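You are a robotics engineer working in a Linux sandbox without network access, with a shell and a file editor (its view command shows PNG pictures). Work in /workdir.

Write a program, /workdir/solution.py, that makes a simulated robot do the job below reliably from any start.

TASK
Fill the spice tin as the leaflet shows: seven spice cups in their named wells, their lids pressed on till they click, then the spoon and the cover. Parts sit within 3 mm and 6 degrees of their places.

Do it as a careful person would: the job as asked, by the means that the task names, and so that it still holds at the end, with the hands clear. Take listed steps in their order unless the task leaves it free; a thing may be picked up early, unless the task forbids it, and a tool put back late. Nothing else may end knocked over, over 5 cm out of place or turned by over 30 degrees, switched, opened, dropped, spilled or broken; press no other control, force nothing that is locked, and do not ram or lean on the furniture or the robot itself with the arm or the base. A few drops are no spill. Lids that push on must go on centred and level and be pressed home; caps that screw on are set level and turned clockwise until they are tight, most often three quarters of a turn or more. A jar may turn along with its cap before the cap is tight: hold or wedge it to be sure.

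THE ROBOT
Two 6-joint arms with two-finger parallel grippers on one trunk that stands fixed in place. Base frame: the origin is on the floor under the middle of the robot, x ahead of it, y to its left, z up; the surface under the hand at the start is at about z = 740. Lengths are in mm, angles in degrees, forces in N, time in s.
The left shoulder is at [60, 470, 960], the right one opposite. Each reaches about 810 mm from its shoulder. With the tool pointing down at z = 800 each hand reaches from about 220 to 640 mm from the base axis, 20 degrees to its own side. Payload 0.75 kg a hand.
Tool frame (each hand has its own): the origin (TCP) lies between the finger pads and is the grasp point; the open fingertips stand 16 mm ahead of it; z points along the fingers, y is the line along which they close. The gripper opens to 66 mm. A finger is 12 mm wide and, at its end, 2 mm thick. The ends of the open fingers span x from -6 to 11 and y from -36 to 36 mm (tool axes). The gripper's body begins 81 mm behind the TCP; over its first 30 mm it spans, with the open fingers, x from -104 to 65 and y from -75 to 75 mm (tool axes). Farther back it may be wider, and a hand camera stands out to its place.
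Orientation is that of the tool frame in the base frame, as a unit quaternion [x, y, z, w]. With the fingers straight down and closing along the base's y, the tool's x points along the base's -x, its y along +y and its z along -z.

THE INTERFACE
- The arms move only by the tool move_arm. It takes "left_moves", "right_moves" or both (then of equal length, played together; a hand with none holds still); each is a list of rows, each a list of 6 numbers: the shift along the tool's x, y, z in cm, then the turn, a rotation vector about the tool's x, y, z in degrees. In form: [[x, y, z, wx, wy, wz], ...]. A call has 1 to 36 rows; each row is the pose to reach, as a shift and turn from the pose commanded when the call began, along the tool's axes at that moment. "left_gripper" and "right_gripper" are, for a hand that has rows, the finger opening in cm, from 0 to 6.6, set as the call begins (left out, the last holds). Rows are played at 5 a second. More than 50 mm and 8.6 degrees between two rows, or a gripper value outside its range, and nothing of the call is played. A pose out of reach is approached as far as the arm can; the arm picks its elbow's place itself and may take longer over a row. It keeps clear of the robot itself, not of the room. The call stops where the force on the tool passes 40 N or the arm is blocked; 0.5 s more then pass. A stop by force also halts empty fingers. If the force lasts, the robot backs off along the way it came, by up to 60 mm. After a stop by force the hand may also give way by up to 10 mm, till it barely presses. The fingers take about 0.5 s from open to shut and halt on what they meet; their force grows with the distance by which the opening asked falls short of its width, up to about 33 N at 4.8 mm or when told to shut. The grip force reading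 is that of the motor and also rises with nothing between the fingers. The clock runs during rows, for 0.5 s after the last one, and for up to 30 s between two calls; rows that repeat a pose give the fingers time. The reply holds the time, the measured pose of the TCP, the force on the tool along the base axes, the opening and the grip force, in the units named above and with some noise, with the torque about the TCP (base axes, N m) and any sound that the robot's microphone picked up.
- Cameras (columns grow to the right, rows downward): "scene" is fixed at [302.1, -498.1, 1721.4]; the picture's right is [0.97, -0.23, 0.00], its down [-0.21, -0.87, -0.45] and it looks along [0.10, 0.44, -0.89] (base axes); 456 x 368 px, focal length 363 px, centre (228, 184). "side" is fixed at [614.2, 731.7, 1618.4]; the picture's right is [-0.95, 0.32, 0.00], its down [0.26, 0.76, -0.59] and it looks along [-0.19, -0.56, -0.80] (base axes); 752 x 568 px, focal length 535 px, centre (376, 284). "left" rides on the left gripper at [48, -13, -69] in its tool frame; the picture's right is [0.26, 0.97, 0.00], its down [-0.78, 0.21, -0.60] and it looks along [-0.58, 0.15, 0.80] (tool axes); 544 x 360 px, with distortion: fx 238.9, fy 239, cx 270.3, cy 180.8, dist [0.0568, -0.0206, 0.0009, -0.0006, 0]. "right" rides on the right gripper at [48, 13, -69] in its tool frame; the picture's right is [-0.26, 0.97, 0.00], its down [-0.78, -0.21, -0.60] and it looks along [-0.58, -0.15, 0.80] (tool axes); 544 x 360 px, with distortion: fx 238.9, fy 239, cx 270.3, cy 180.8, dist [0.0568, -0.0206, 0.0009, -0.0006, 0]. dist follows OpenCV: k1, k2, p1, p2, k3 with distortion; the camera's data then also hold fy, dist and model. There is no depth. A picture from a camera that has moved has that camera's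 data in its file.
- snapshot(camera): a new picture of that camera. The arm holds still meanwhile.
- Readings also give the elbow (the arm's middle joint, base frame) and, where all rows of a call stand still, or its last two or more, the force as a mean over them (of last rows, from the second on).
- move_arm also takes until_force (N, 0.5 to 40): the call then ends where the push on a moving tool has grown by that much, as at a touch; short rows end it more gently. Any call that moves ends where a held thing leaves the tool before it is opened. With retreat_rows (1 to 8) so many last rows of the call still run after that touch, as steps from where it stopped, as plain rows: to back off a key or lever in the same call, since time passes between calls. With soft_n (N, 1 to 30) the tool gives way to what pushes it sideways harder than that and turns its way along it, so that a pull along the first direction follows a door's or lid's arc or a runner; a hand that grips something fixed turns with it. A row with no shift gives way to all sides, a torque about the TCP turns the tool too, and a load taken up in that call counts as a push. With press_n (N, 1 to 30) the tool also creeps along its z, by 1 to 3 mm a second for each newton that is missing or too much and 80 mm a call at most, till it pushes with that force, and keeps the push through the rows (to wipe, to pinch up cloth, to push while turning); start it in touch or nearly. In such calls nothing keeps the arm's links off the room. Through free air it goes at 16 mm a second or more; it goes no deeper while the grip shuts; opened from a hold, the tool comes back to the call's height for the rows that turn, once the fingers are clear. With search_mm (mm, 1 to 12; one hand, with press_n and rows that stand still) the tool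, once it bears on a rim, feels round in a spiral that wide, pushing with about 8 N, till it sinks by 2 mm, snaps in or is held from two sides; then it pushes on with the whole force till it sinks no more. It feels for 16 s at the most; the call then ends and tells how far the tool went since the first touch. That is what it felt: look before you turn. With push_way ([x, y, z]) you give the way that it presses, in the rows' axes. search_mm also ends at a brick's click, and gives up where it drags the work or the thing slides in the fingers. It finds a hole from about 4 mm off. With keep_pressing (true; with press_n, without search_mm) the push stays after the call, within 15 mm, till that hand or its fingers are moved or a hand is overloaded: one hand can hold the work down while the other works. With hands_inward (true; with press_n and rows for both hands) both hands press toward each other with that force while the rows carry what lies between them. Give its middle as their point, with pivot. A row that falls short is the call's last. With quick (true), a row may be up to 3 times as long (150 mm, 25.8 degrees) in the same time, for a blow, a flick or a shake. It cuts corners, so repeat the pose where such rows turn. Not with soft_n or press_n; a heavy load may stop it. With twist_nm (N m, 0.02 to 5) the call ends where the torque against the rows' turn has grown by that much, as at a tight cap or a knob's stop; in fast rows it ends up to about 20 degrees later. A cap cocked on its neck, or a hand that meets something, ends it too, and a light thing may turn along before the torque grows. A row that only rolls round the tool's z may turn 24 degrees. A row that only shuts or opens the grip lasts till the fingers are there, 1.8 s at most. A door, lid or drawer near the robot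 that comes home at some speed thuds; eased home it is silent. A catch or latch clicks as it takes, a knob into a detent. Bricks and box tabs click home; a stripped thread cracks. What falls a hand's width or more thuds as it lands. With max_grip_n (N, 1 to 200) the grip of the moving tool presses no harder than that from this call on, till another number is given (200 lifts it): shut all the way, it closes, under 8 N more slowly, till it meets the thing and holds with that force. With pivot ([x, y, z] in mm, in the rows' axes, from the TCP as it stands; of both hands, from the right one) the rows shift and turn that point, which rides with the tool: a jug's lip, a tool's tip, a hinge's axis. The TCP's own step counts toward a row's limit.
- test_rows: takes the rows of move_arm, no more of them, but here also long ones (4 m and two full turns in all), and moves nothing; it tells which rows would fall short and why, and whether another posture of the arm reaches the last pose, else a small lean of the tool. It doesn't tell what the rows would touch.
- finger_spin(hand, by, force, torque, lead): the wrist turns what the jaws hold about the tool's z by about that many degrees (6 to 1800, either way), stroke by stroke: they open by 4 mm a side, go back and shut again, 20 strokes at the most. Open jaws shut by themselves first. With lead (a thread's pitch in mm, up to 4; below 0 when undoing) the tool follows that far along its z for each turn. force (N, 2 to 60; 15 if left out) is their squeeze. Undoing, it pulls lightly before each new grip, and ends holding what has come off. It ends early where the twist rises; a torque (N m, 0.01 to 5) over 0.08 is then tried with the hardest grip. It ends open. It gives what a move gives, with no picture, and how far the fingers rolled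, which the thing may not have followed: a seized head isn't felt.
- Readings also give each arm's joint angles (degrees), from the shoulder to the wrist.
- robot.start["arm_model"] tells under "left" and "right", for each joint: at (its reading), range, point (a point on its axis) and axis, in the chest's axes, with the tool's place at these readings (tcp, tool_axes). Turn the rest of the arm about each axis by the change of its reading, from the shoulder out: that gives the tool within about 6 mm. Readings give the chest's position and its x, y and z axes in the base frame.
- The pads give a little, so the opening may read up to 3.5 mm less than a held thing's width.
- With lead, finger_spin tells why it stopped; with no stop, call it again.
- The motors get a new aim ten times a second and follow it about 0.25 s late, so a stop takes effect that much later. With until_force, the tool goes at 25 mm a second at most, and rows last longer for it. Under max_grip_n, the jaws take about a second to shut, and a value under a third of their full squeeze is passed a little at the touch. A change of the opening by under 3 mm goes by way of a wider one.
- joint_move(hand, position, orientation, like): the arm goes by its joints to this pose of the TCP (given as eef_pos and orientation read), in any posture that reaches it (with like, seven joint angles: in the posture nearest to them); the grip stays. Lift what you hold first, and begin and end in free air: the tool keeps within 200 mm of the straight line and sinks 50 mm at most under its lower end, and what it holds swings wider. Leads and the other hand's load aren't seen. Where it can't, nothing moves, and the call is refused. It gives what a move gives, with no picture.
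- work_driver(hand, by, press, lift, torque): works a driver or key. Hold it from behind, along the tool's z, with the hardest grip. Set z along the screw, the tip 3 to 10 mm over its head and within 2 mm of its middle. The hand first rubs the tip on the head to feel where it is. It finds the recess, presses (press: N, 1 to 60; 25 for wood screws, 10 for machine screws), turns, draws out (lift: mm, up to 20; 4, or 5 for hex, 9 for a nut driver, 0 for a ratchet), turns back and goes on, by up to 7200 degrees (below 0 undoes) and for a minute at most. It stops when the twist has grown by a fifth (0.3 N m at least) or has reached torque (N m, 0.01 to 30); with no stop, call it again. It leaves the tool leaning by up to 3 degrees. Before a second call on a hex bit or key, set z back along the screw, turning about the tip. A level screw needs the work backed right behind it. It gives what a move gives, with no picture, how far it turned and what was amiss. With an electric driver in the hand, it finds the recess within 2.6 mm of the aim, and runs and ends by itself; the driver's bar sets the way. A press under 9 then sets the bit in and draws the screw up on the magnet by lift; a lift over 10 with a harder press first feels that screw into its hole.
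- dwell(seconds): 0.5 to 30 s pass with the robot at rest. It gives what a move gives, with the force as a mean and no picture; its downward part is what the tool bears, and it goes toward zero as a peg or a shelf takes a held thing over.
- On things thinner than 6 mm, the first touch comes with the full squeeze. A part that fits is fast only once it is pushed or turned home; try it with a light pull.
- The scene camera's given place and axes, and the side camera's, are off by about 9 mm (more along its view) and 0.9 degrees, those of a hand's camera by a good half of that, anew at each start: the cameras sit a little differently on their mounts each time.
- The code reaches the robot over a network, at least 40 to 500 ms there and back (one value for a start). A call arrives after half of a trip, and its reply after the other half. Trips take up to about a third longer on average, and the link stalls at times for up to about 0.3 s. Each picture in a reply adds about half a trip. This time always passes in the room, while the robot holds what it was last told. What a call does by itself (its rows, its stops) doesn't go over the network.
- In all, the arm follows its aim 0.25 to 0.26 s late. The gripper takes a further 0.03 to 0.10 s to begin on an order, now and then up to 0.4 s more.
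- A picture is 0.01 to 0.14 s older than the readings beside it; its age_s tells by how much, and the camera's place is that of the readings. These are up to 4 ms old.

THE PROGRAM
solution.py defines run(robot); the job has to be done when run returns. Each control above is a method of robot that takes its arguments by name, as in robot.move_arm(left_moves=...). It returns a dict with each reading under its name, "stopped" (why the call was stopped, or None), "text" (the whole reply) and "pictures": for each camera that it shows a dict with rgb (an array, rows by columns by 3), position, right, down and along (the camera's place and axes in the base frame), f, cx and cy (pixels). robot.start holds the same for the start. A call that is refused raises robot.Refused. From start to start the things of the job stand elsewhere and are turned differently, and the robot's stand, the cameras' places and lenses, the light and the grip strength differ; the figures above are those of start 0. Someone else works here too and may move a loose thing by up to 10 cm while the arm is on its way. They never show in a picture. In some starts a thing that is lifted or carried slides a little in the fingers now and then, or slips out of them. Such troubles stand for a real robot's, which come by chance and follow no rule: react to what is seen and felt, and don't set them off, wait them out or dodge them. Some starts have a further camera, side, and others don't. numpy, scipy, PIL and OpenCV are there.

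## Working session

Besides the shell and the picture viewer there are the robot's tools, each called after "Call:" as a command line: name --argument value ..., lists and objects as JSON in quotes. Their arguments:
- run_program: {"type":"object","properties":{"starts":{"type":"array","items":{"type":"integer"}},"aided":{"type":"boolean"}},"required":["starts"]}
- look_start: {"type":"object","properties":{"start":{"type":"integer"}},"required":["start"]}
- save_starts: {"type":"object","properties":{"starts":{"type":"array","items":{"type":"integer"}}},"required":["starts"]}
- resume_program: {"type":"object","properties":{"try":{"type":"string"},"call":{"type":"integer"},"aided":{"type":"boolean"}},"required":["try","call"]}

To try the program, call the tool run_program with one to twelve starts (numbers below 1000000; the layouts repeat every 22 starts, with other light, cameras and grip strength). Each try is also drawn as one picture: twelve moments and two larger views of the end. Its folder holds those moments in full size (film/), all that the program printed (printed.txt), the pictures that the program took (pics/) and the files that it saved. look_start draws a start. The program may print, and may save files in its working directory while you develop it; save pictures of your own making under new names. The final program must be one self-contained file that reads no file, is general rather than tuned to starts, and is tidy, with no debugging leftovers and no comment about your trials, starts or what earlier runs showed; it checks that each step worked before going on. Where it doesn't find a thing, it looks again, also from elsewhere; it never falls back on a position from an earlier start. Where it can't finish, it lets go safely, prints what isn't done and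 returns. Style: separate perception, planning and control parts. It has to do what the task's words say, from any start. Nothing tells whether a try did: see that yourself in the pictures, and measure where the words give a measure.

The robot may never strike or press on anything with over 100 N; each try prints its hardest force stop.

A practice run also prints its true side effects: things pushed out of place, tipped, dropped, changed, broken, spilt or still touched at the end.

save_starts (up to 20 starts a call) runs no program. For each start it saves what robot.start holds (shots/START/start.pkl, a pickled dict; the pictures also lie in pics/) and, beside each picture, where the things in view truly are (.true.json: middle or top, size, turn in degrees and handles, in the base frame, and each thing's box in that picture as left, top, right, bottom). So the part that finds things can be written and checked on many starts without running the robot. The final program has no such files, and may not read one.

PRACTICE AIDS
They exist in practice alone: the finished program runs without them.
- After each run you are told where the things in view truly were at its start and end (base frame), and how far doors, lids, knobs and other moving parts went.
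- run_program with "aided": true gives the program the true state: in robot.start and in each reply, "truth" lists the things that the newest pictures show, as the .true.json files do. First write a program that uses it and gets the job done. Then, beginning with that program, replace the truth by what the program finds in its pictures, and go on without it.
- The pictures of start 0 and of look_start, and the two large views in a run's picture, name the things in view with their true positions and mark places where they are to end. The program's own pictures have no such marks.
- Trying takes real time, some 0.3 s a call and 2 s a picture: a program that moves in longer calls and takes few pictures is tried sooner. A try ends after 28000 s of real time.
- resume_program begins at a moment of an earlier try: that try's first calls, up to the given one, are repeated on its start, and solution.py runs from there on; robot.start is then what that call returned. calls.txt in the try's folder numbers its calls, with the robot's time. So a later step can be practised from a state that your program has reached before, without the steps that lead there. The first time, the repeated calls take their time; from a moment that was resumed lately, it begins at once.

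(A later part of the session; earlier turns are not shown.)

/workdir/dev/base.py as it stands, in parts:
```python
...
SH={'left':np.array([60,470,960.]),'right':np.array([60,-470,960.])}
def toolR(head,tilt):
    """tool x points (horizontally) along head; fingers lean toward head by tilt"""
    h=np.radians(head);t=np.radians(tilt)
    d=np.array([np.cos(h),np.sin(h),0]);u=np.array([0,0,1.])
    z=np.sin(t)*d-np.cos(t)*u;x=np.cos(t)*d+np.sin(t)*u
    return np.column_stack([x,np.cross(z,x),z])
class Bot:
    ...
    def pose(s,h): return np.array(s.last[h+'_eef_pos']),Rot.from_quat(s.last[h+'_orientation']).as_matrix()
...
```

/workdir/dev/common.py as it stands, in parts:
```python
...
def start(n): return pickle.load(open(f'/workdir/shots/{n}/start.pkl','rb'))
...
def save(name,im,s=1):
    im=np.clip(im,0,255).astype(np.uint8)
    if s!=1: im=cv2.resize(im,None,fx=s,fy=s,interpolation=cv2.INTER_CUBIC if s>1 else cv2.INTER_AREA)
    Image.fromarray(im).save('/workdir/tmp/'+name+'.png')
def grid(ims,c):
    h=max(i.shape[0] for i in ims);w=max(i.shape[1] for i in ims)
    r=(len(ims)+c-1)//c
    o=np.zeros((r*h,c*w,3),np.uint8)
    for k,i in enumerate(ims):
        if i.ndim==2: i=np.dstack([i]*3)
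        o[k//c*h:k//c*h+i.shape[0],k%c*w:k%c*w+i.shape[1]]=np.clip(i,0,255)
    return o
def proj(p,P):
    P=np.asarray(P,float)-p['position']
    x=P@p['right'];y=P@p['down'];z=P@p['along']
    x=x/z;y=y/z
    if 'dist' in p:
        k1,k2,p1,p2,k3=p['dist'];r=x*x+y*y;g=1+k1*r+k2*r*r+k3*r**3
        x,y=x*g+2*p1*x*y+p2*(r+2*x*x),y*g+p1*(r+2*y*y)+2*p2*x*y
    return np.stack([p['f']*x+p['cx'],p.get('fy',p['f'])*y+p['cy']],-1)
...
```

View /workdir/tmp/a.png

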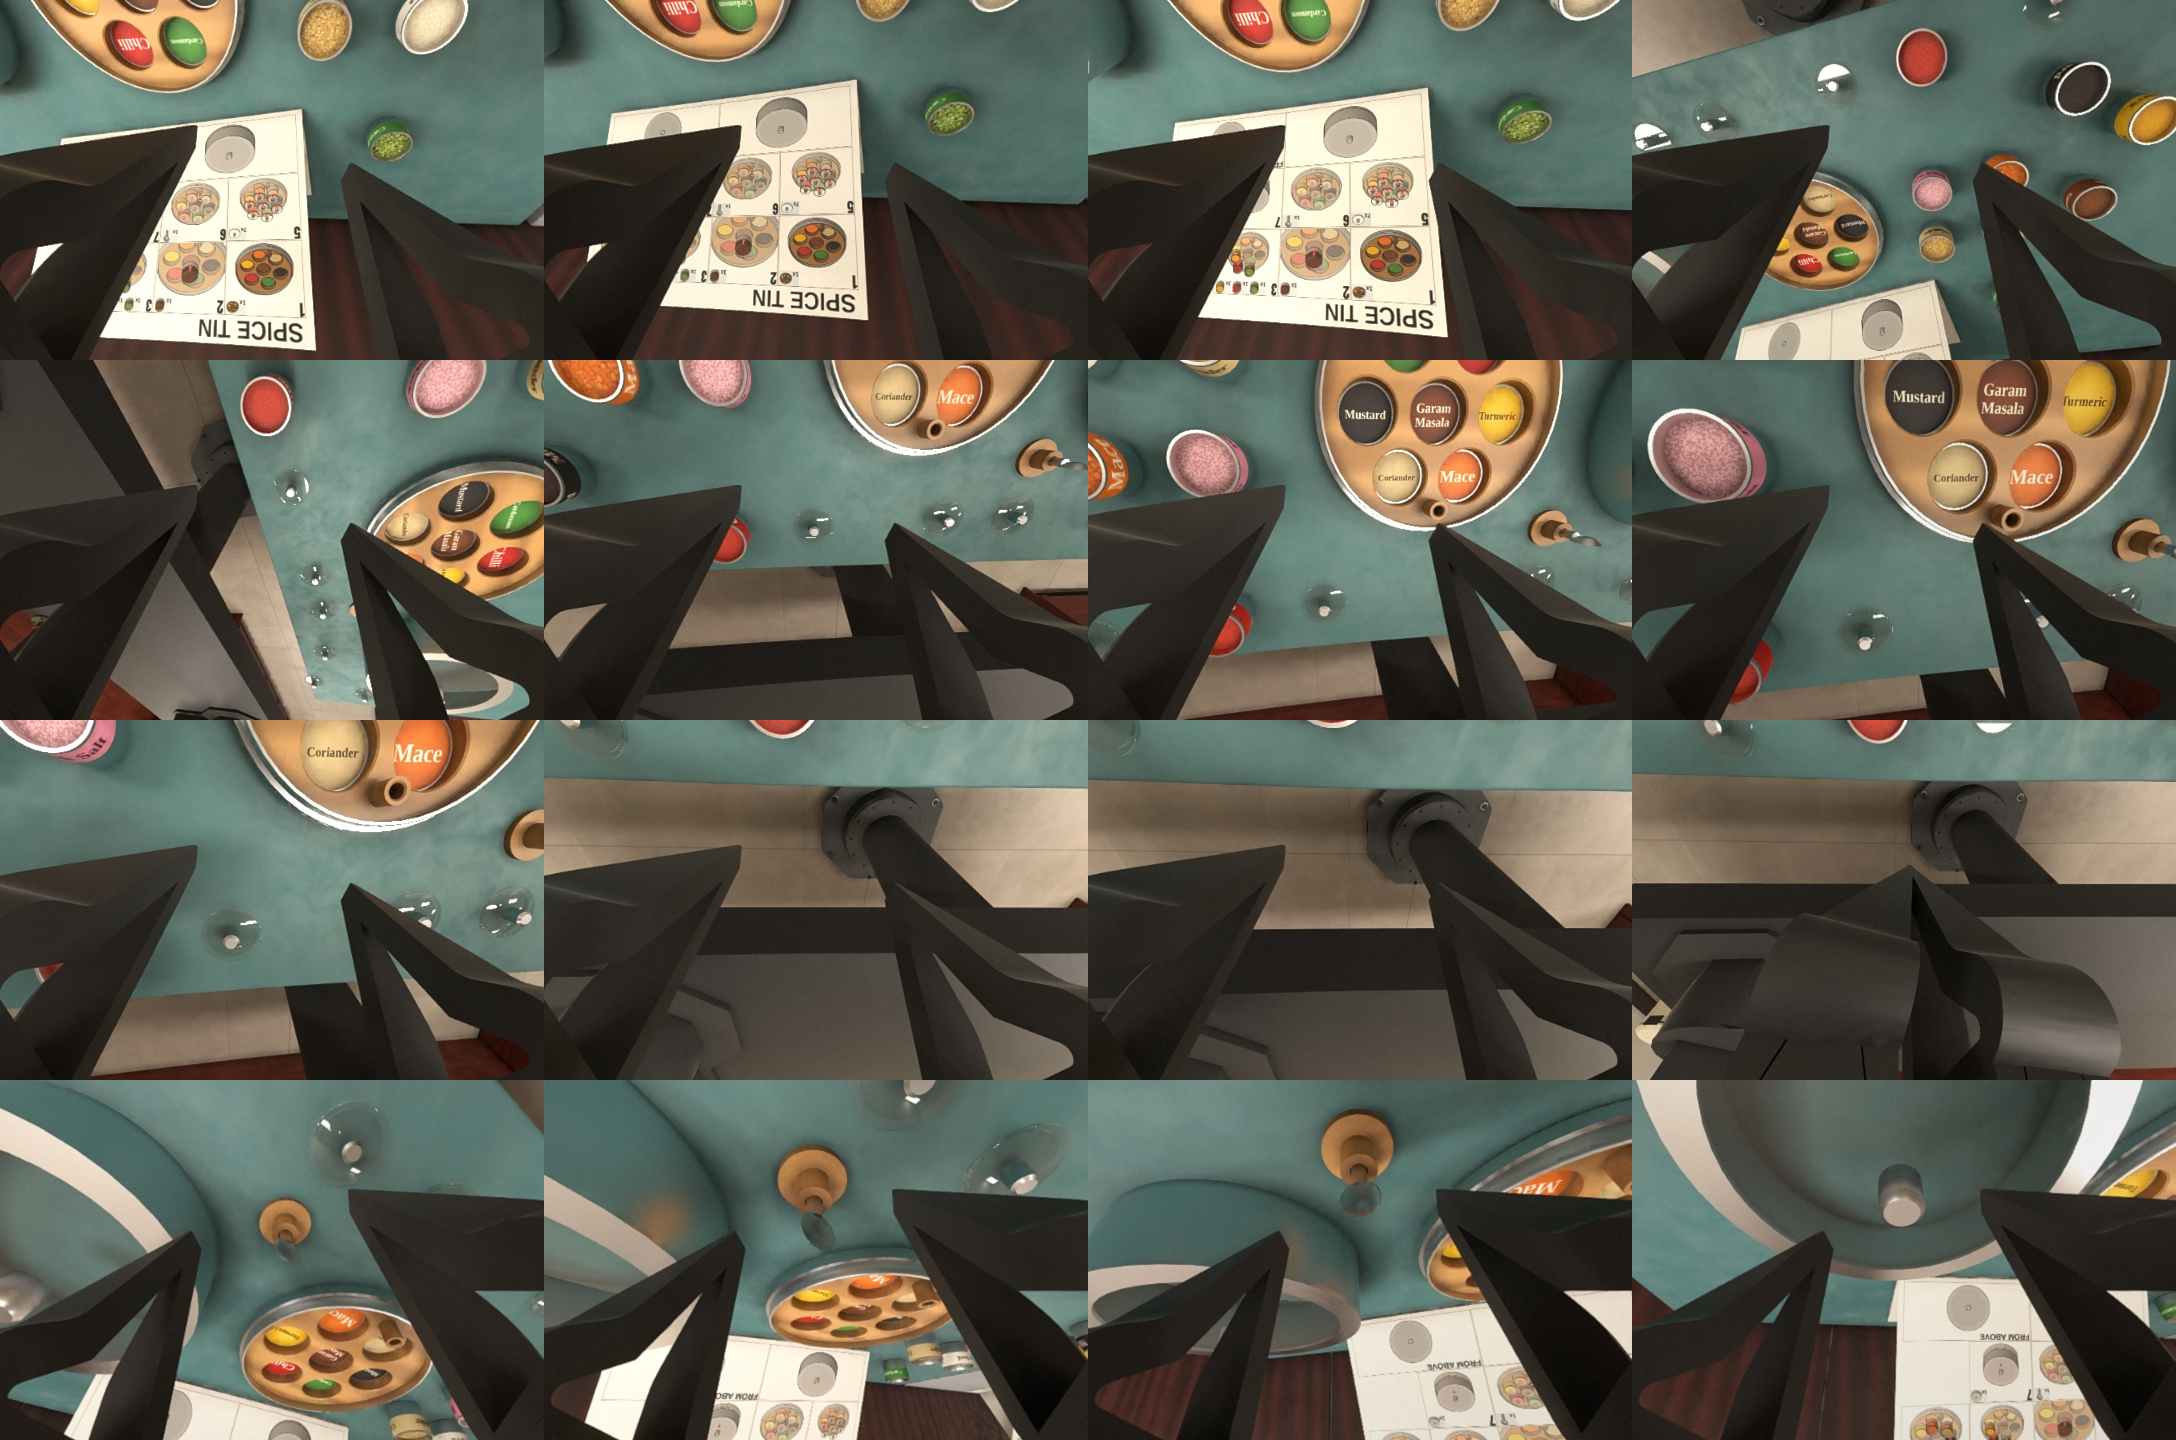

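View /workdir/runs/003_start0/film.png

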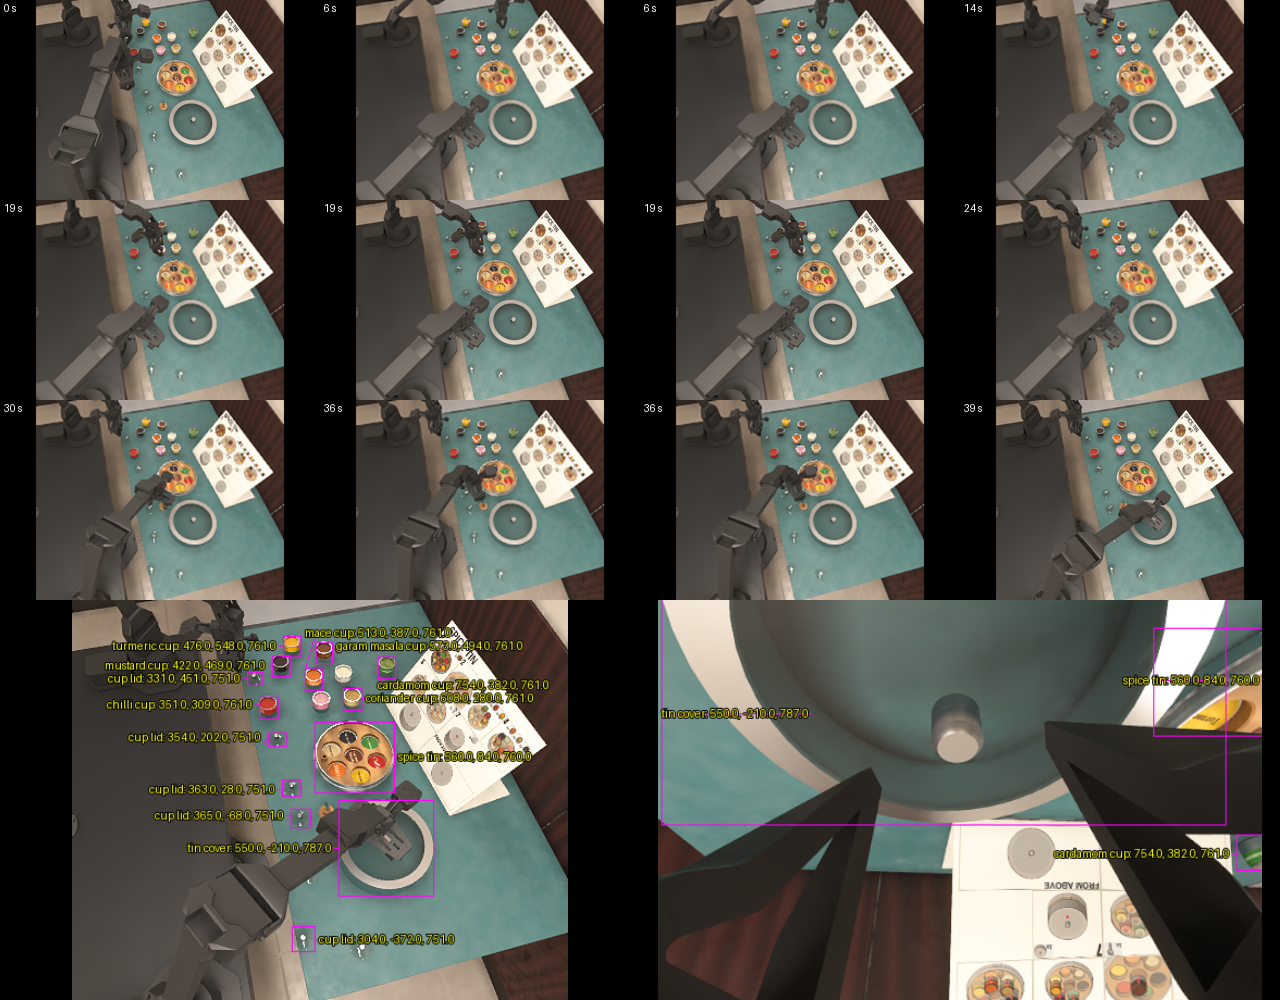

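```bash
cd /workdir; cat >> dev/base.py <<'E'
L1=305.9;OFF=np.radians(11.25);L2=300.;L3=199.8
SG={'left':-1,'right':1}
def Rx(a):c,s=np.cos(a),np.sin(a);return np.array([[1,0,0],[0,c,-s],[0,s,c]])
def Ry(a):c,s=np.cos(a),np.sin(a);return np.array([[c,0,s],[0,1,0],[-s,0,c]])
def Rz(a):c,s=np.cos(a),np.sin(a);return np.array([[c,-s,0],[s,c,0],[0,0,1]])
def fk(h,q):
    g=SG[h];R=Rz(g*q[0]);p=SH[h]+R@Ry(q[1]+OFF)[:,2]*L1
    R=R@Ry(q[1]+q[2]);p=p+R[:,2]*L2
    R=R@Rz(g*q[3])@Ry(q[4])@Rz(g*q[5]);return p+R[:,2]*L3,R
def ik(h,p,R):
    g=SG[h];w=p-R[:,2]*L3-SH[h];a=np.arctan2(w[1],w[0]);r=np.hypot(*w[:2]);d=np.linalg.norm(w)
    c=(d*d-L1*L1-L2*L2)/(2*L1*L2)
    if abs(c)>1:return None
    e=np.arccos(c);s=np.arctan2(r,w[2])-np.arctan2(L2*np.sin(e),L1+L2*c)
    M=(Rz(a)@Ry(s+e)).T@R
    return np.array([g*a,s-OFF,e+OFF,g*np.arctan2(M[1,2],M[0,2]),np.arccos(M[2,2]),g*np.arctan2(M[2,1],-M[2,0])])
E
cd dev; python3 -c "
from common import *;from base import *
np.set_printoptions(precision=2,suppress=True)
for n in range(3):
  s=start(n)
  for h in SH:
    q=np.radians(np.delete(s[h+'_joint angles'],2));p,R=fk(h,q);Q=Rot.from_quat(s[h+'_orientation']).as_matrix()
    print(p-s[h+'_eef_pos'],Rot.from_matrix(Q@R.T).as_rotvec(degrees=True),np.degrees(ik(h,np.array(s[h+'_eef_pos']),Q)-q))
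    m=s['arm_model'][h];P=np.array(m['point']);print(np.linalg.norm(P[3]-P[1]),np.linalg.norm(P[5]-P[3]),np.linalg.norm(m['tcp']-P[5]),np.degrees(np.arccos((P[3]-P[1])[2]/np.linalg.norm(P[3]-P[1])))-m['at'][1])
def ray(p,u,v):
    d=p['along']+p['right']*(u-p['cx'])/p['f']+p['down']*(v-p['cy'])/p['f'];return p['position'],d/np.linalg.norm(d)
def tri(rs):
    A=sum(np.eye(3)-np.outer(d,d) for o,d in rs);return np.linalg.solve(A,sum((np.eye(3)-np.outer(d,d))@o for o,d in rs))
P=start(0)['pictures']
for a,b in [((617,857),(288,90)),((458,380),(351,197)),((70,157),(436,133)),((165,733),(349,18))]:
    print(tri([ray(P['side'],a[0]/3+30,a[1]/3+100),ray(P['scene'],*b)]))
ims=[]
for n in range(22):
    c=max([start(k)['pictures'][c] for k in (n,n+22) if k<40 for c in ('side',)],key=lambda p:-p['along'][2])
    Y,X=np.meshgrid(np.arange(750,-650,-3.),np.arange(1000,150,-3.))
    uv=proj(c,np.dstack([X,Y,np.full_like(X,745)])).astype(np.float32);im=cv2.remap(c['rgb'],uv[...,0],uv[...,1],1);cv2.putText(im,str(n),(2,20),0,.7,(255,255,0),2);ims.append(im)
save('a',grid(ims,4),.85)
"
```

```text
[-0.   -0.21  0.27] [ 0.11 -0.08  0.07] [ 0.04 -0.01  0.07 -0.13 -0.02  0.1 ]
305.81487864392733 300.0270821109321 199.74458691038416 11.224399038311795
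[ 0.38  0.25 -0.02] [-0.03  0.02  0.04] [ 0.03 -0.07  0.1   0.    0.   -0.02]
305.79962393698264 300.04434672228035 199.74809135508656 11.218308280220995
[ 0.03 -0.03  0.23] [ 0.13 -0.07 -0.02] [ 0.06  0.04 -0.02 -0.13  0.05  0.03]
305.8993952266006 299.9675649132752 199.74105737178826 11.228059772594097
[ 0.09 -0.2   0.04] [0.   0.01 0.04] [ 0.02  0.02 -0.02  0.01  0.   -0.02]
305.7985447970608 300.0334314705613 199.74856695355788 11.221687527418315
[ 0.07  0.27 -0.34] [ 0.02 -0.13 -0.03] [ 0.08 -0.01 -0.05 -0.11 -0.01  0.05]
305.8377511034241 300.0023999904001 199.74631410867136 11.222145121102843
[-0.35  0.19 -0.59] [ 0.05 -0.08 -0.06] [-0.04 -0.05 -0.04 -0.03 -0.    0.02]
305.8479360728138 300.0654261990208 199.74999374217762 11.218479707508775
[703.07 268.75 767.13]
[ 756.17 -150.72  758.03]
[ 899.97 -131.66 1012.31]
[ 849.74  284.92 1014.57]
```

View /workdir/tmp/a.png

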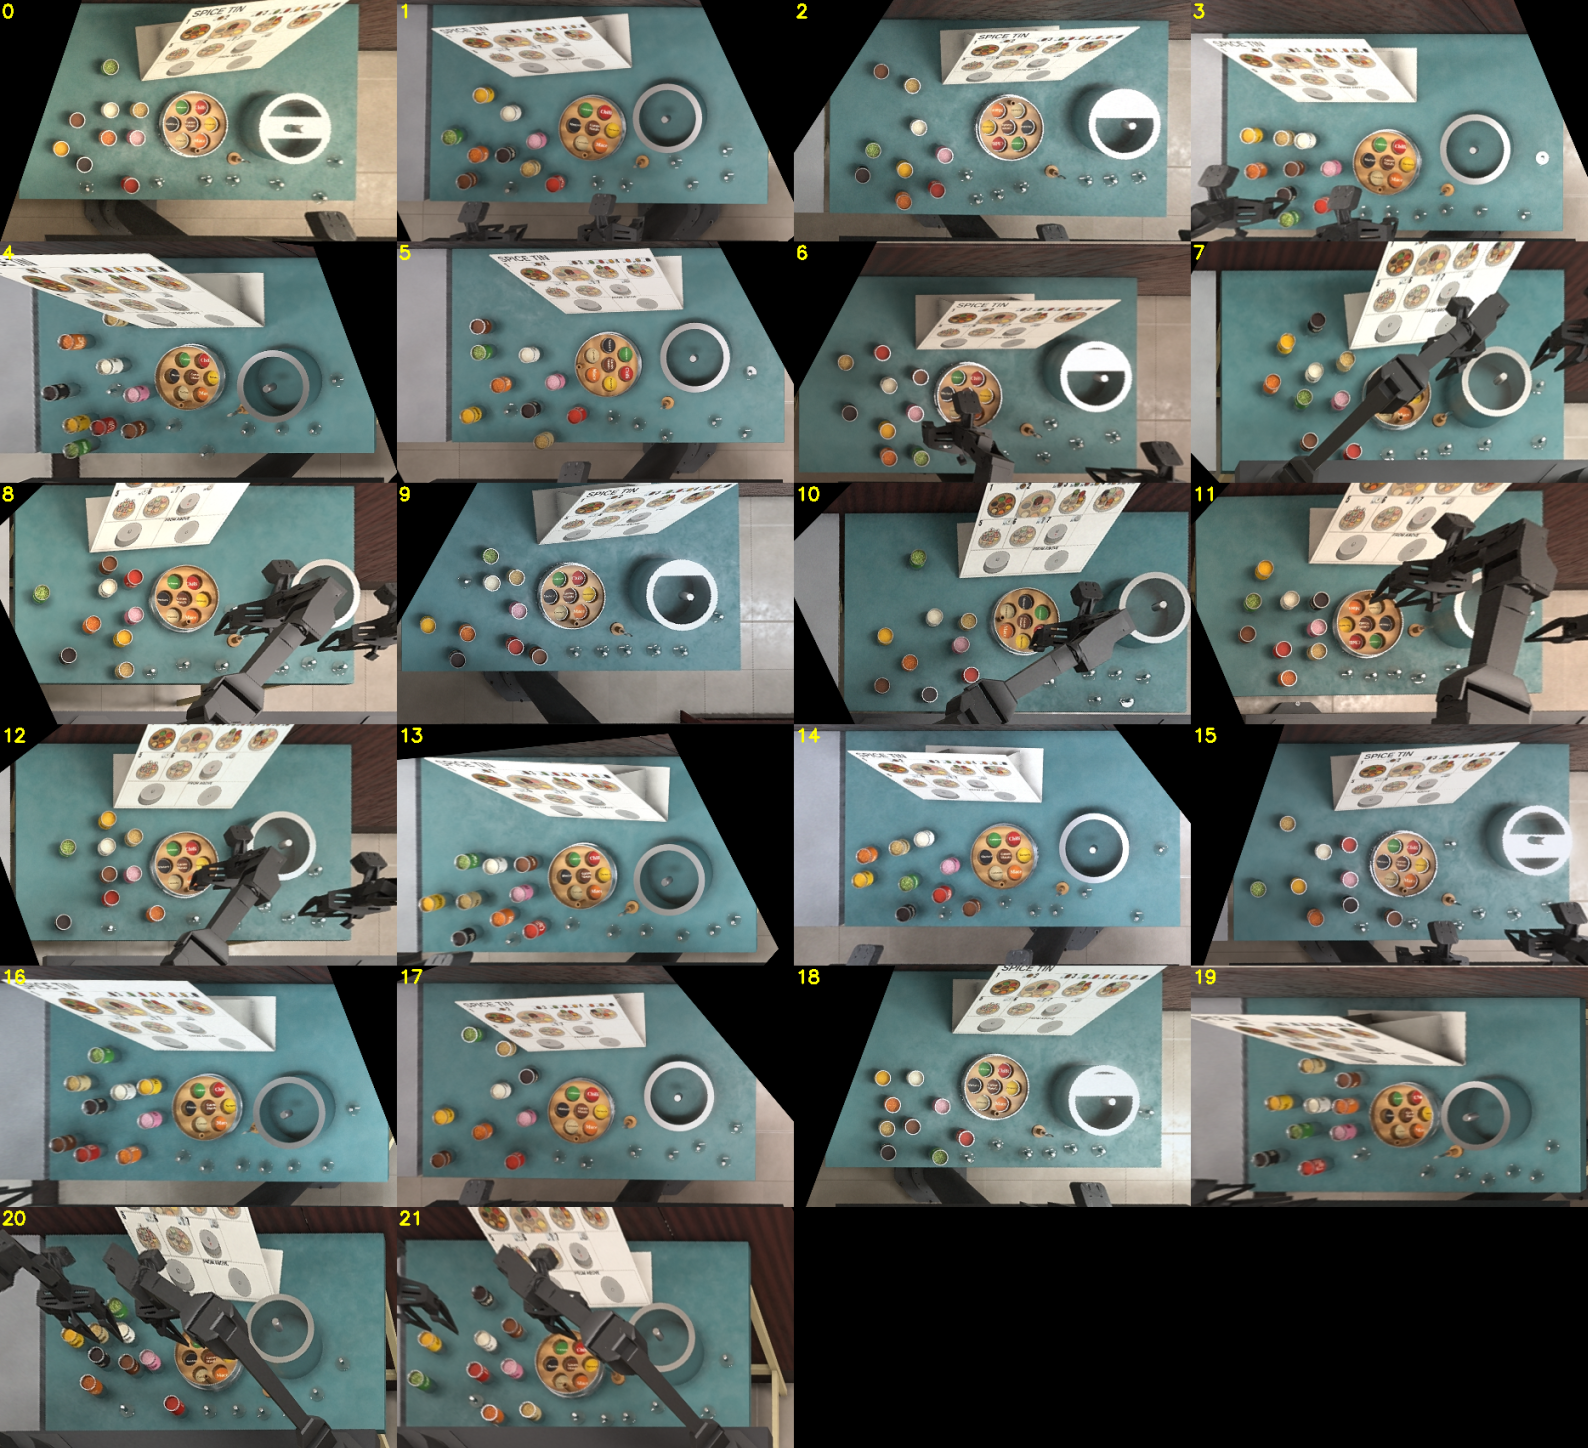

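```bash
cd /workdir; sed -i 's/L1=305.9;OFF=np.radians(11.25);L2=300.;L3=199.8/L1=305.84;OFF=np.radians(11.22);L2=300.;L3=199.75/' dev/base.py
cat >> dev/base.py <<'E'
LIM=np.radians([[-175,175],[-104,70],[20,178],[-172,172],[-105,124],[-173,173]])
def ok(h,p,R):
    q=ik(h,np.array(p,float),R);return q is not None and (q>LIM[:,0]).all() and (q<LIM[:,1]).all()
def jgo(b,h,p,R,grip=None,hold=1,**kw):
    p=np.array(p,float)
    if not ok(h,p,R):print('unreachable',h,p,ik(h,p,R));return False
    q0=ik(h,*b.cmd[h]);q1=ik(h,p,R);n=1
    while True:
        P=[fk(h,q0+(q1-q0)*k/n) for k in range(n+1)]
        if all(np.linalg.norm(a[0]-c[0])<40 and Rot.from_matrix(a[1].T@c[1]).magnitude()<.14 for a,c in zip(P,P[1:])):break
        n+=1
    P=P[1:]+[P[-1]]*hold
    while P:
        C,P=P[:18],P[18:];p0,R0=b.cmd[h]
        a={h+'_moves':[[*map(float,R0.T@(x-p0)/10),*map(float,Rot.from_matrix(R0.T@X).as_rotvec(degrees=True))] for x,X in C]}
        if grip is not None:a[h+'_gripper']=grip/10
        L=b.last=b.r.move_arm(**a,**kw);b.cmd[h]=C[-1]
        b.moves.append(dict(h=h,q0=ik(h,p0,R0),q1=ik(h,*C[-1]),r=L))
    q,Q=b.pose(h)
    print('jgo',h,np.round(p),'err',np.round(q-p,1),'dq',np.round(np.delete(L[h+'_joint angles'],2)-np.degrees(q1),1),'F',L[h+'_contact_force'],'w',L[h+'_gripper_width'],L['stopped'] or '')
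    return True
def snap(b,c,tag=''):
    r=b.r.snapshot(camera=c);b.log.append(dict(cam=c,tag=tag,pic=r['pictures'][c],read=b.last,truth=r.get('truth')));return r
def dump(b):pickle.dump((b.log,b.moves),open('log.pkl','wb'))
Bot.moves=[]
def az(h,p):return np.degrees(np.arctan2(p[1]-SH[h][1],p[0]-SH[h][0]))
E
cat dev/base.py > solution.py; cat >> solution.py <<'E'
def run(robot):
    b=Bot(robot);rng=np.random.default_rng(0)
    tin=np.array([t for t in robot.start['truth'] if t['name']=='spice tin'][0]['centre'])
    jgo(b,'right',[300,-400,1050],toolR(195,0))
    if tin[0]<440:
      for p in ([600,170,960],[600,40,960],[580,-50,960],[560,130,880],[560,30,880]):
        if jgo(b,'left',p,toolR(0,85)):snap(b,'left','leaf')
      jgo(b,'left',[500,200,1000],toolR(0,70))
    for h in SH:
        n=0;al=np.array([-.58,.15*(1 if h=='left' else -1),.8]);cam=np.array([48,-13*(1 if h=='left' else -1),-69])
        V=[]
        while len(V)<26:
            hd=az(h,tin)+rng.uniform(-180,180);R=Rot.from_rotvec(rng.normal(0,.12,3)).as_matrix()@toolR(hd,rng.uniform(-5,50))
            c=tin-R@(al+[.25,0,.2])*rng.uniform(130,260)+rng.normal(0,15,3);p=c-R@cam
            if p[2]<830 or (p+R@[-104,0,-95])[2]<870 or (p+R@[-104,0,-95])[0]>tin[0]+170 or c[0]>tin[0]+150 or not ok(h,p,R):continue
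            V.append((ik(h,p,R)[5],p,R))
        for _,p,R in sorted(V,key=lambda v:v[0]):
            jgo(b,h,p,R);snap(b,h,'tin')
        p=SH[h]+[260,0,90];jgo(b,h,p,toolR(180-SG[h]*150,0))
        for w in (66,50,30,12,0):
            jgo(b,h,p,toolR(180-SG[h]*150,0),grip=w,hold=3);snap(b,h,'fing')
        jgo(b,h,p,toolR(180-SG[h]*150,0),grip=66)
    snap(b,'side');snap(b,'scene');dump(b)
E
```

```text
(no output)
```

Call:
run_program --starts '[3,7]' --aided true

```text
start 3: the program ran to its end; ended at 168 s after 142 calls; force stops 0; side effects: none; picture: runs/004_start3/film.png
truly, at the start (base frame, mm): spice tin middle [432.0, 56.0, 760.0], turned -96.0 degrees; garam masala cup middle [411.0, 367.0, 761.0], turned 149.0 degrees; turmeric cup middle [525.0, 517.0, 761.0], turned -149.0 degrees; chilli cup middle [285.0, 265.0, 761.0], turned 150.0 degrees; cardamom cup middle [239.0, 384.0, 761.0], turned 103.0 degrees; mustard cup middle [323.0, 394.0, 761.0], turned 22.0 degrees; coriander cup middle [517.0, 402.0, 761.0], turned -82.0 degrees; mace cup middle [403.0, 501.0, 761.0], turned 156.0 degrees; spice spoon middle [335.0, -152.0, 774.0], turned -90.0 degrees; tin cover middle [485.0, -269.0, 787.0], turned -93.0 degrees; cup lid middle [249.0, 141.0, 751.0], turned -30.0 degrees; cup lid middle [251.0, 49.0, 751.0], turned -68.0 degrees; cup lid middle [242.0, -51.0, 751.0], turned -86.0 degrees; cup lid middle [263.0, -146.0, 751.0], turned -88.0 degrees; cup lid middle [259.0, -268.0, 751.0], turned 157.0 degrees; cup lid middle [246.0, -423.0, 751.0], turned 5.0 degrees
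truly, at the end (base frame, mm): spice tin middle [432.0, 56.0, 760.0], turned -96.0 degrees; garam masala cup middle [411.0, 367.0, 761.0], turned 149.0 degrees; turmeric cup middle [525.0, 517.0, 761.0], turned -149.0 degrees; chilli cup middle [285.0, 265.0, 761.0], turned 150.0 degrees; cardamom cup middle [239.0, 384.0, 761.0], turned 103.0 degrees; mustard cup middle [323.0, 394.0, 761.0], turned 22.0 degrees; coriander cup middle [517.0, 402.0, 761.0], turned -82.0 degrees; mace cup middle [403.0, 501.0, 761.0], turned 156.0 degrees; spice spoon middle [335.0, -152.0, 774.0], turned -90.0 degrees; tin cover middle [485.0, -269.0, 787.0], turned -93.0 degrees; cup lid middle [249.0, 141.0, 751.0], turned -30.0 degrees; cup lid middle [251.0, 49.0, 751.0], turned -68.0 degrees; cup lid middle [242.0, -51.0, 751.0], turned -86.0 degrees; cup lid middle [263.0, -146.0, 751.0], turned -88.0 degrees; cup lid middle [259.0, -268.0, 751.0], turned 157.0 degrees; cup lid middle [246.0, -423.0, 751.0], turned 5.0 degrees
 -0.5] F [-6.3, -12.4, 0.5] w 66.0 
jgo right [354.  40. 901.] err [-0.2  1.   1.6] dq [ 0.1  0.4 -1.  -0.2  0.7 -0.9] F [-5.9, -15.8, -1.5] w 66.0 
jgo right [397.  17. 885.] err [ -1.2   0.7 -11.7] dq [ 0.1  1.8 -1.3 -0.1  0.7 -0.3] F [5.9, 8.8, -1.4] w 66.0 
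jgo right [389.  24. 890.] err [  1.1  -1.1 -11.8] dq [-0.2  1.7 -1.   0.2  0.6 -0.5] F [10.8, 15.6, -0.3] w 66.0 
jgo right [407.  20. 864.] err [-1.3  2.   2.3] dq [ 0.2  0.2 -0.8 -0.1  0.6 -0.1] F [-3.4, -3.9, 0.4] w 66.0 
jgo right [450. -28. 882.] err [ -1.    1.4 -10.2] dq [ 0.1  1.5 -0.8  0.   0.4 -0.2] F [10.5, 7.5, -4.2] w 66.0 
jgo right [466. -45. 896.] err [-2.2  3.  -9. ] dq [ 0.3  1.2 -0.4  0.3  0.2 -0.5] F [8.0, 6.3, -3.1] w 66.0 
jgo right [439.  46. 854.] err [0.  0.7 1.8] dq [ 0.   0.4 -1.2  0.   0.8 -0.2] F [-11.7, -12.8, 0.1] w 66.0 
jgo right [427.  31. 905.] err [ -0.4   1.2 -12.7] dq [ 0.   1.8 -1.3 -0.1  0.6 -0.2] F [10.6, 12.4, -1.5] w 66.0 
jgo right [451.  10. 845.] err [0.9 2.9 5.7] dq [ 0.   0.  -1.1  0.3  0.6 -0.6] F [2.8, 1.5, 2.4] w 66.0 
jgo right [426.   6. 941.] err [ 0.7  1.4 -9.6] dq [ 0.   1.4 -0.8  0.   0.3 -0.3] F [9.6, 11.9, -0.1] w 66.0 
jgo right [465.   3. 902.] err [-1.2 -0.5  1. ] dq [ 0.  -0.3  0.4 -0.1  0.  -0.3] F [-11.1, -9.1, -0.6] w 66.0 
jgo right [446. -35. 864.] err [ 0.8  0.  -9.7] dq [-0.3  1.4 -0.7  0.7  0.5 -0.5] F [9.0, 7.6, -3.8] w 66.0 
jgo right [432.   9. 850.] err [ 0.1 -1.1  2.1] dq [-0.  -0.3  0.2 -0.2  0.1 -0. ] F [-6.8, -9.1, 0.4] w 66.0 
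jgo right [447.  28. 858.] err [ 0.1 -0.1  1.2] dq [-0.1  0.  -0.3  0.3  0.3 -0.3] F [-10.6, -13.6, 0.0] w 66.0 
jgo right [461.   3. 928.] err [ -0.1   0.3 -13.1] dq [ 0.   1.6 -0.9 -0.   0.4 -0.3] F [6.1, 5.7, -1.7] w 66.0 
jgo right [ 320. -470. 1050.] err [ 1.3  2.  -2. ] dq [-0.5  0.4  0.   1.3 -0.2 -1. ] F [5.0, -0.6, 2.5] w 66.0 
jgo right [ 320. -470. 1050.] err [ 1.   1.9 -2.1] dq [-0.5  0.4  0.1  1.3 -0.2 -1. ] F [5.5, 1.1, 2.0] w 66.0 
jgo right [ 320. -470. 1050.] err [ 0.8  2.  -2.2] dq [-0.5  0.4  0.1  1.3 -0.2 -0.8] F [4.6, 1.6, 1.3] w 49.9 
jgo right [ 320. -470. 1050.] err [ 0.7  1.1 -2.3] dq [-0.5  0.4  0.1  1.  -0.2 -0.9] F [4.3, 0.8, 1.2] w 29.9 
jgo right [ 320. -470. 1050.] err [ 0.5  1.8 -2.2] dq [-0.6  0.3  0.2  1.3 -0.2 -0.9] F [4.8, 0.6, 1.7] w 12.1 
jgo right [ 320. -470. 1050.] err [ 0.2  1.1 -2.6] dq [-0.6  0.3  0.2  1.  -0.2 -0.9] F [3.7, 0.0, 0.6] w 0.0 
jgo right [ 320. -470. 1050.] err [ 0.5  1.1 -2.6] dq [-0.6  0.3  0.2  1.  -0.3 -0.9] F [-1.0, 0.1, -0.1] w 66.0

start 7: the program ran to its end; ended at 151 s after 142 calls; force stops 0; side effects: none; picture: runs/004_start7/film.png
truly, at the start (base frame, mm): spice tin middle [438.0, 40.0, 760.0], turned -90.0 degrees; garam masala cup middle [271.0, 349.0, 761.0], turned 134.0 degrees; turmeric cup middle [608.0, 425.0, 761.0], turned 95.0 degrees; chilli cup middle [234.0, 200.0, 761.0], turned -130.0 degrees; cardamom cup middle [418.0, 367.0, 761.0], turned -107.0 degrees; mustard cup middle [679.0, 322.0, 761.0], turned 26.0 degrees; coriander cup middle [546.0, 222.0, 761.0], turned -130.0 degrees; mace cup middle [471.0, 475.0, 761.0], turned -128.0 degrees; spice spoon middle [360.0, -118.0, 774.0], turned -85.0 degrees; tin cover middle [450.0, -260.0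, 787.0], turned -90.0 degrees; cup lid middle [324.0, 226.0, 751.0], turned 170.0 degrees; cup lid middle [241.0, 61.0, 751.0], turned -77.0 degrees; cup lid middle [242.0, -58.0, 751.0], turned 41.0 degrees; cup lid middle [260.0, -140.0, 751.0], turned -90.0 degrees; cup lid middle [276.0, -276.0, 751.0], turned -92.0 degrees; cup lid middle [476.0, -460.0, 751.0], turned -119.0 degrees
truly, at the end (base frame, mm): spice tin middle [438.0, 40.0, 760.0], turned -90.0 degrees; garam masala cup middle [271.0, 349.0, 761.0], turned 134.0 degrees; turmeric cup middle [608.0, 425.0, 761.0], turned 95.0 degrees; chilli cup middle [234.0, 200.0, 761.0], turned -130.0 degrees; cardamom cup middle [418.0, 367.0, 761.0], turned -107.0 degrees; mustard cup middle [679.0, 322.0, 761.0], turned 26.0 degrees; coriander cup middle [546.0, 222.0, 761.0], turned -130.0 degrees; mace cup middle [471.0, 475.0, 761.0], turned -128.0 degrees; spice spoon middle [360.0, -118.0, 774.0], turned -85.0 degrees; tin cover middle [450.0, -260.0, 787.0], turned -90.0 degrees; cup lid middle [324.0, 226.0, 751.0], turned 170.0 degrees; cup lid middle [241.0, 61.0, 751.0], turned -77.0 degrees; cup lid middle [242.0, -58.0, 751.0], turned 41.0 degrees; cup lid middle [260.0, -140.0, 751.0], turned -90.0 degrees; cup lid middle [276.0, -276.0, 751.0], turned -92.0 degrees; cup lid middle [476.0, -460.0, 751.0], turned -119.0 degrees
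 [3.9, 8.2, -3.5] w 65.9 
jgo right [400.  21. 858.] err [-3.5  0.3 -0.9] dq [ 0.4 -0.1  0.5 -0.3  0.  -0.2] F [-5.1, -11.1, 1.7] w 65.9 
jgo right [360.  25. 901.] err [-0.5  0.2  0.4] dq [ 0.1  0.4 -0.7 -0.3  0.6 -0.7] F [-5.9, -15.5, 0.0] w 65.9 
jgo right [406.   3. 913.] err [-0.   0.4 -0. ] dq [ 0.1  1.2 -2.4 -0.2  1.6 -0.6] F [-7.4, -11.5, -1.4] w 65.9 
jgo right [402.   1. 885.] err [ -2.    1.4 -12.7] dq [ 0.4  1.9 -1.1 -0.1  0.7 -0.2] F [11.2, 13.8, -1.6] w 65.9 
jgo right [395.   9. 890.] err [  1.5  -2.2 -12.6] dq [-0.3  1.5 -0.6 -0.   0.3 -0.5] F [9.9, 12.9, 0.0] w 65.9 
jgo right [414.   4. 865.] err [-3.2  1.5  0.2] dq [ 0.4  0.3 -0.5 -0.2  0.8 -0. ] F [-7.1, -10.3, 0.3] w 65.9 
jgo right [455. -45. 882.] err [ -2.2   0.2 -10.9] dq [ 0.1  1.1 -0.1  0.1  0.1 -0.6] F [8.4, 7.5, -3.0] w 65.9 
jgo right [470. -61. 896.] err [ -2.8   3.4 -10.5] dq [ 0.5  1.3 -0.3  0.3 -0.1 -0.4] F [8.5, 6.5, -3.5] w 65.9 
jgo right [444.  30. 855.] err [ 0.2 -0.8 -0. ] dq [-0.2  0.4 -0.8  0.1  0.9  0. ] F [-10.7, -12.4, 0.7] w 65.9 
jgo right [432.  15. 906.] err [  0.2  -1.1 -13.1] dq [-0.   1.6 -0.8 -0.2  0.6 -0.4] F [12.0, 11.5, -1.2] w 65.9 
jgo right [456.  -6. 845.] err [1.3 2.7 4.1] dq [ 0.1  0.1 -0.7 -0.2  0.2 -0.3] F [-1.9, -1.0, 2.7] w 65.9 
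jgo right [431. -11. 941.] err [  0.8  -1.6 -11.8] dq [-0.2  1.   0.3  0.3 -0.3 -0.5] F [9.1, 9.7, 0.2] w 65.9 
jgo right [469. -13. 903.] err [-2.8 -1.3 -1.7] dq [ 0.1 -0.4  1.2  0.  -0.5 -0.4] F [-10.6, -8.7, -1.0] w 65.9 
jgo right [437.  -7. 850.] err [ -2.4  -1.2 -13.2] dq [ 0.1  1.3  0.1  0.  -0.1 -0.3] F [7.8, 9.2, -3.0] w 65.9 
jgo right [467. -13. 928.] err [ 0.7 -0.2 -0.8] dq [-0.   0.3 -0.4 -0.   0.2 -0.4] F [-12.0, -11.0, -1.5] w 65.9 
jgo right [ 320. -470. 1050.] err [ 1.8  2.3 -1.3] dq [-0.4  0.4 -0.1  1.1 -0.3 -0.5] F [5.8, 0.8, 2.0] w 65.9 
jgo right [ 320. -470. 1050.] err [ 1.7  2.2 -1.4] dq [-0.4  0.3  0.   1.1 -0.3 -0.5] F [5.7, 0.3, 1.9] w 65.9 
jgo right [ 320. -470. 1050.] err [ 1.   0.8 -1.6] dq [-0.4  0.3  0.   0.8 -0.2 -0.5] F [3.9, 0.3, 1.5] w 49.9 
jgo right [ 320. -470. 1050.] err [ 0.7  1.5 -1.6] dq [-0.4  0.3  0.   1.  -0.2 -0.5] F [5.0, 1.8, 1.2] w 30.1 
jgo right [ 320. -470. 1050.] err [ 0.5  1.1 -1.7] dq [-0.4  0.3  0.1  0.9 -0.1 -0.5] F [4.1, 1.2, 1.3] w 12.2 
jgo right [ 320. -470. 1050.] err [ 0.5  0.8 -1.6] dq [-0.5  0.2  0.1  0.8 -0.2 -0.6] F [3.6, 0.7, 2.1] w 0.0 
jgo right [ 320. -470. 1050.] err [ 0.3  0.8 -1.7] dq [-0.5  0.2  0.1  0.8 -0.1 -0.6] F [3.6, 0.3, 1.4] w 65.9
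```

```bash
cd /workdir/dev;  python3 -c "
from common import *
L,M=pickle.load(open('../runs/004_start3/log.pkl','rb'))
L2,M=pickle.load(open('../runs/004_start7/log.pkl','rb'))
a=[l['pic']['rgb'][:260] for l in L+L2 if l['tag']=='leaf']
save('a',grid(a[:3]+a[5:8],2),1.7)
save('b',grid([l['pic']['rgb'] for l in L if l['tag']=='tin'][1::6],3))
"
```

```text
(no output)
```

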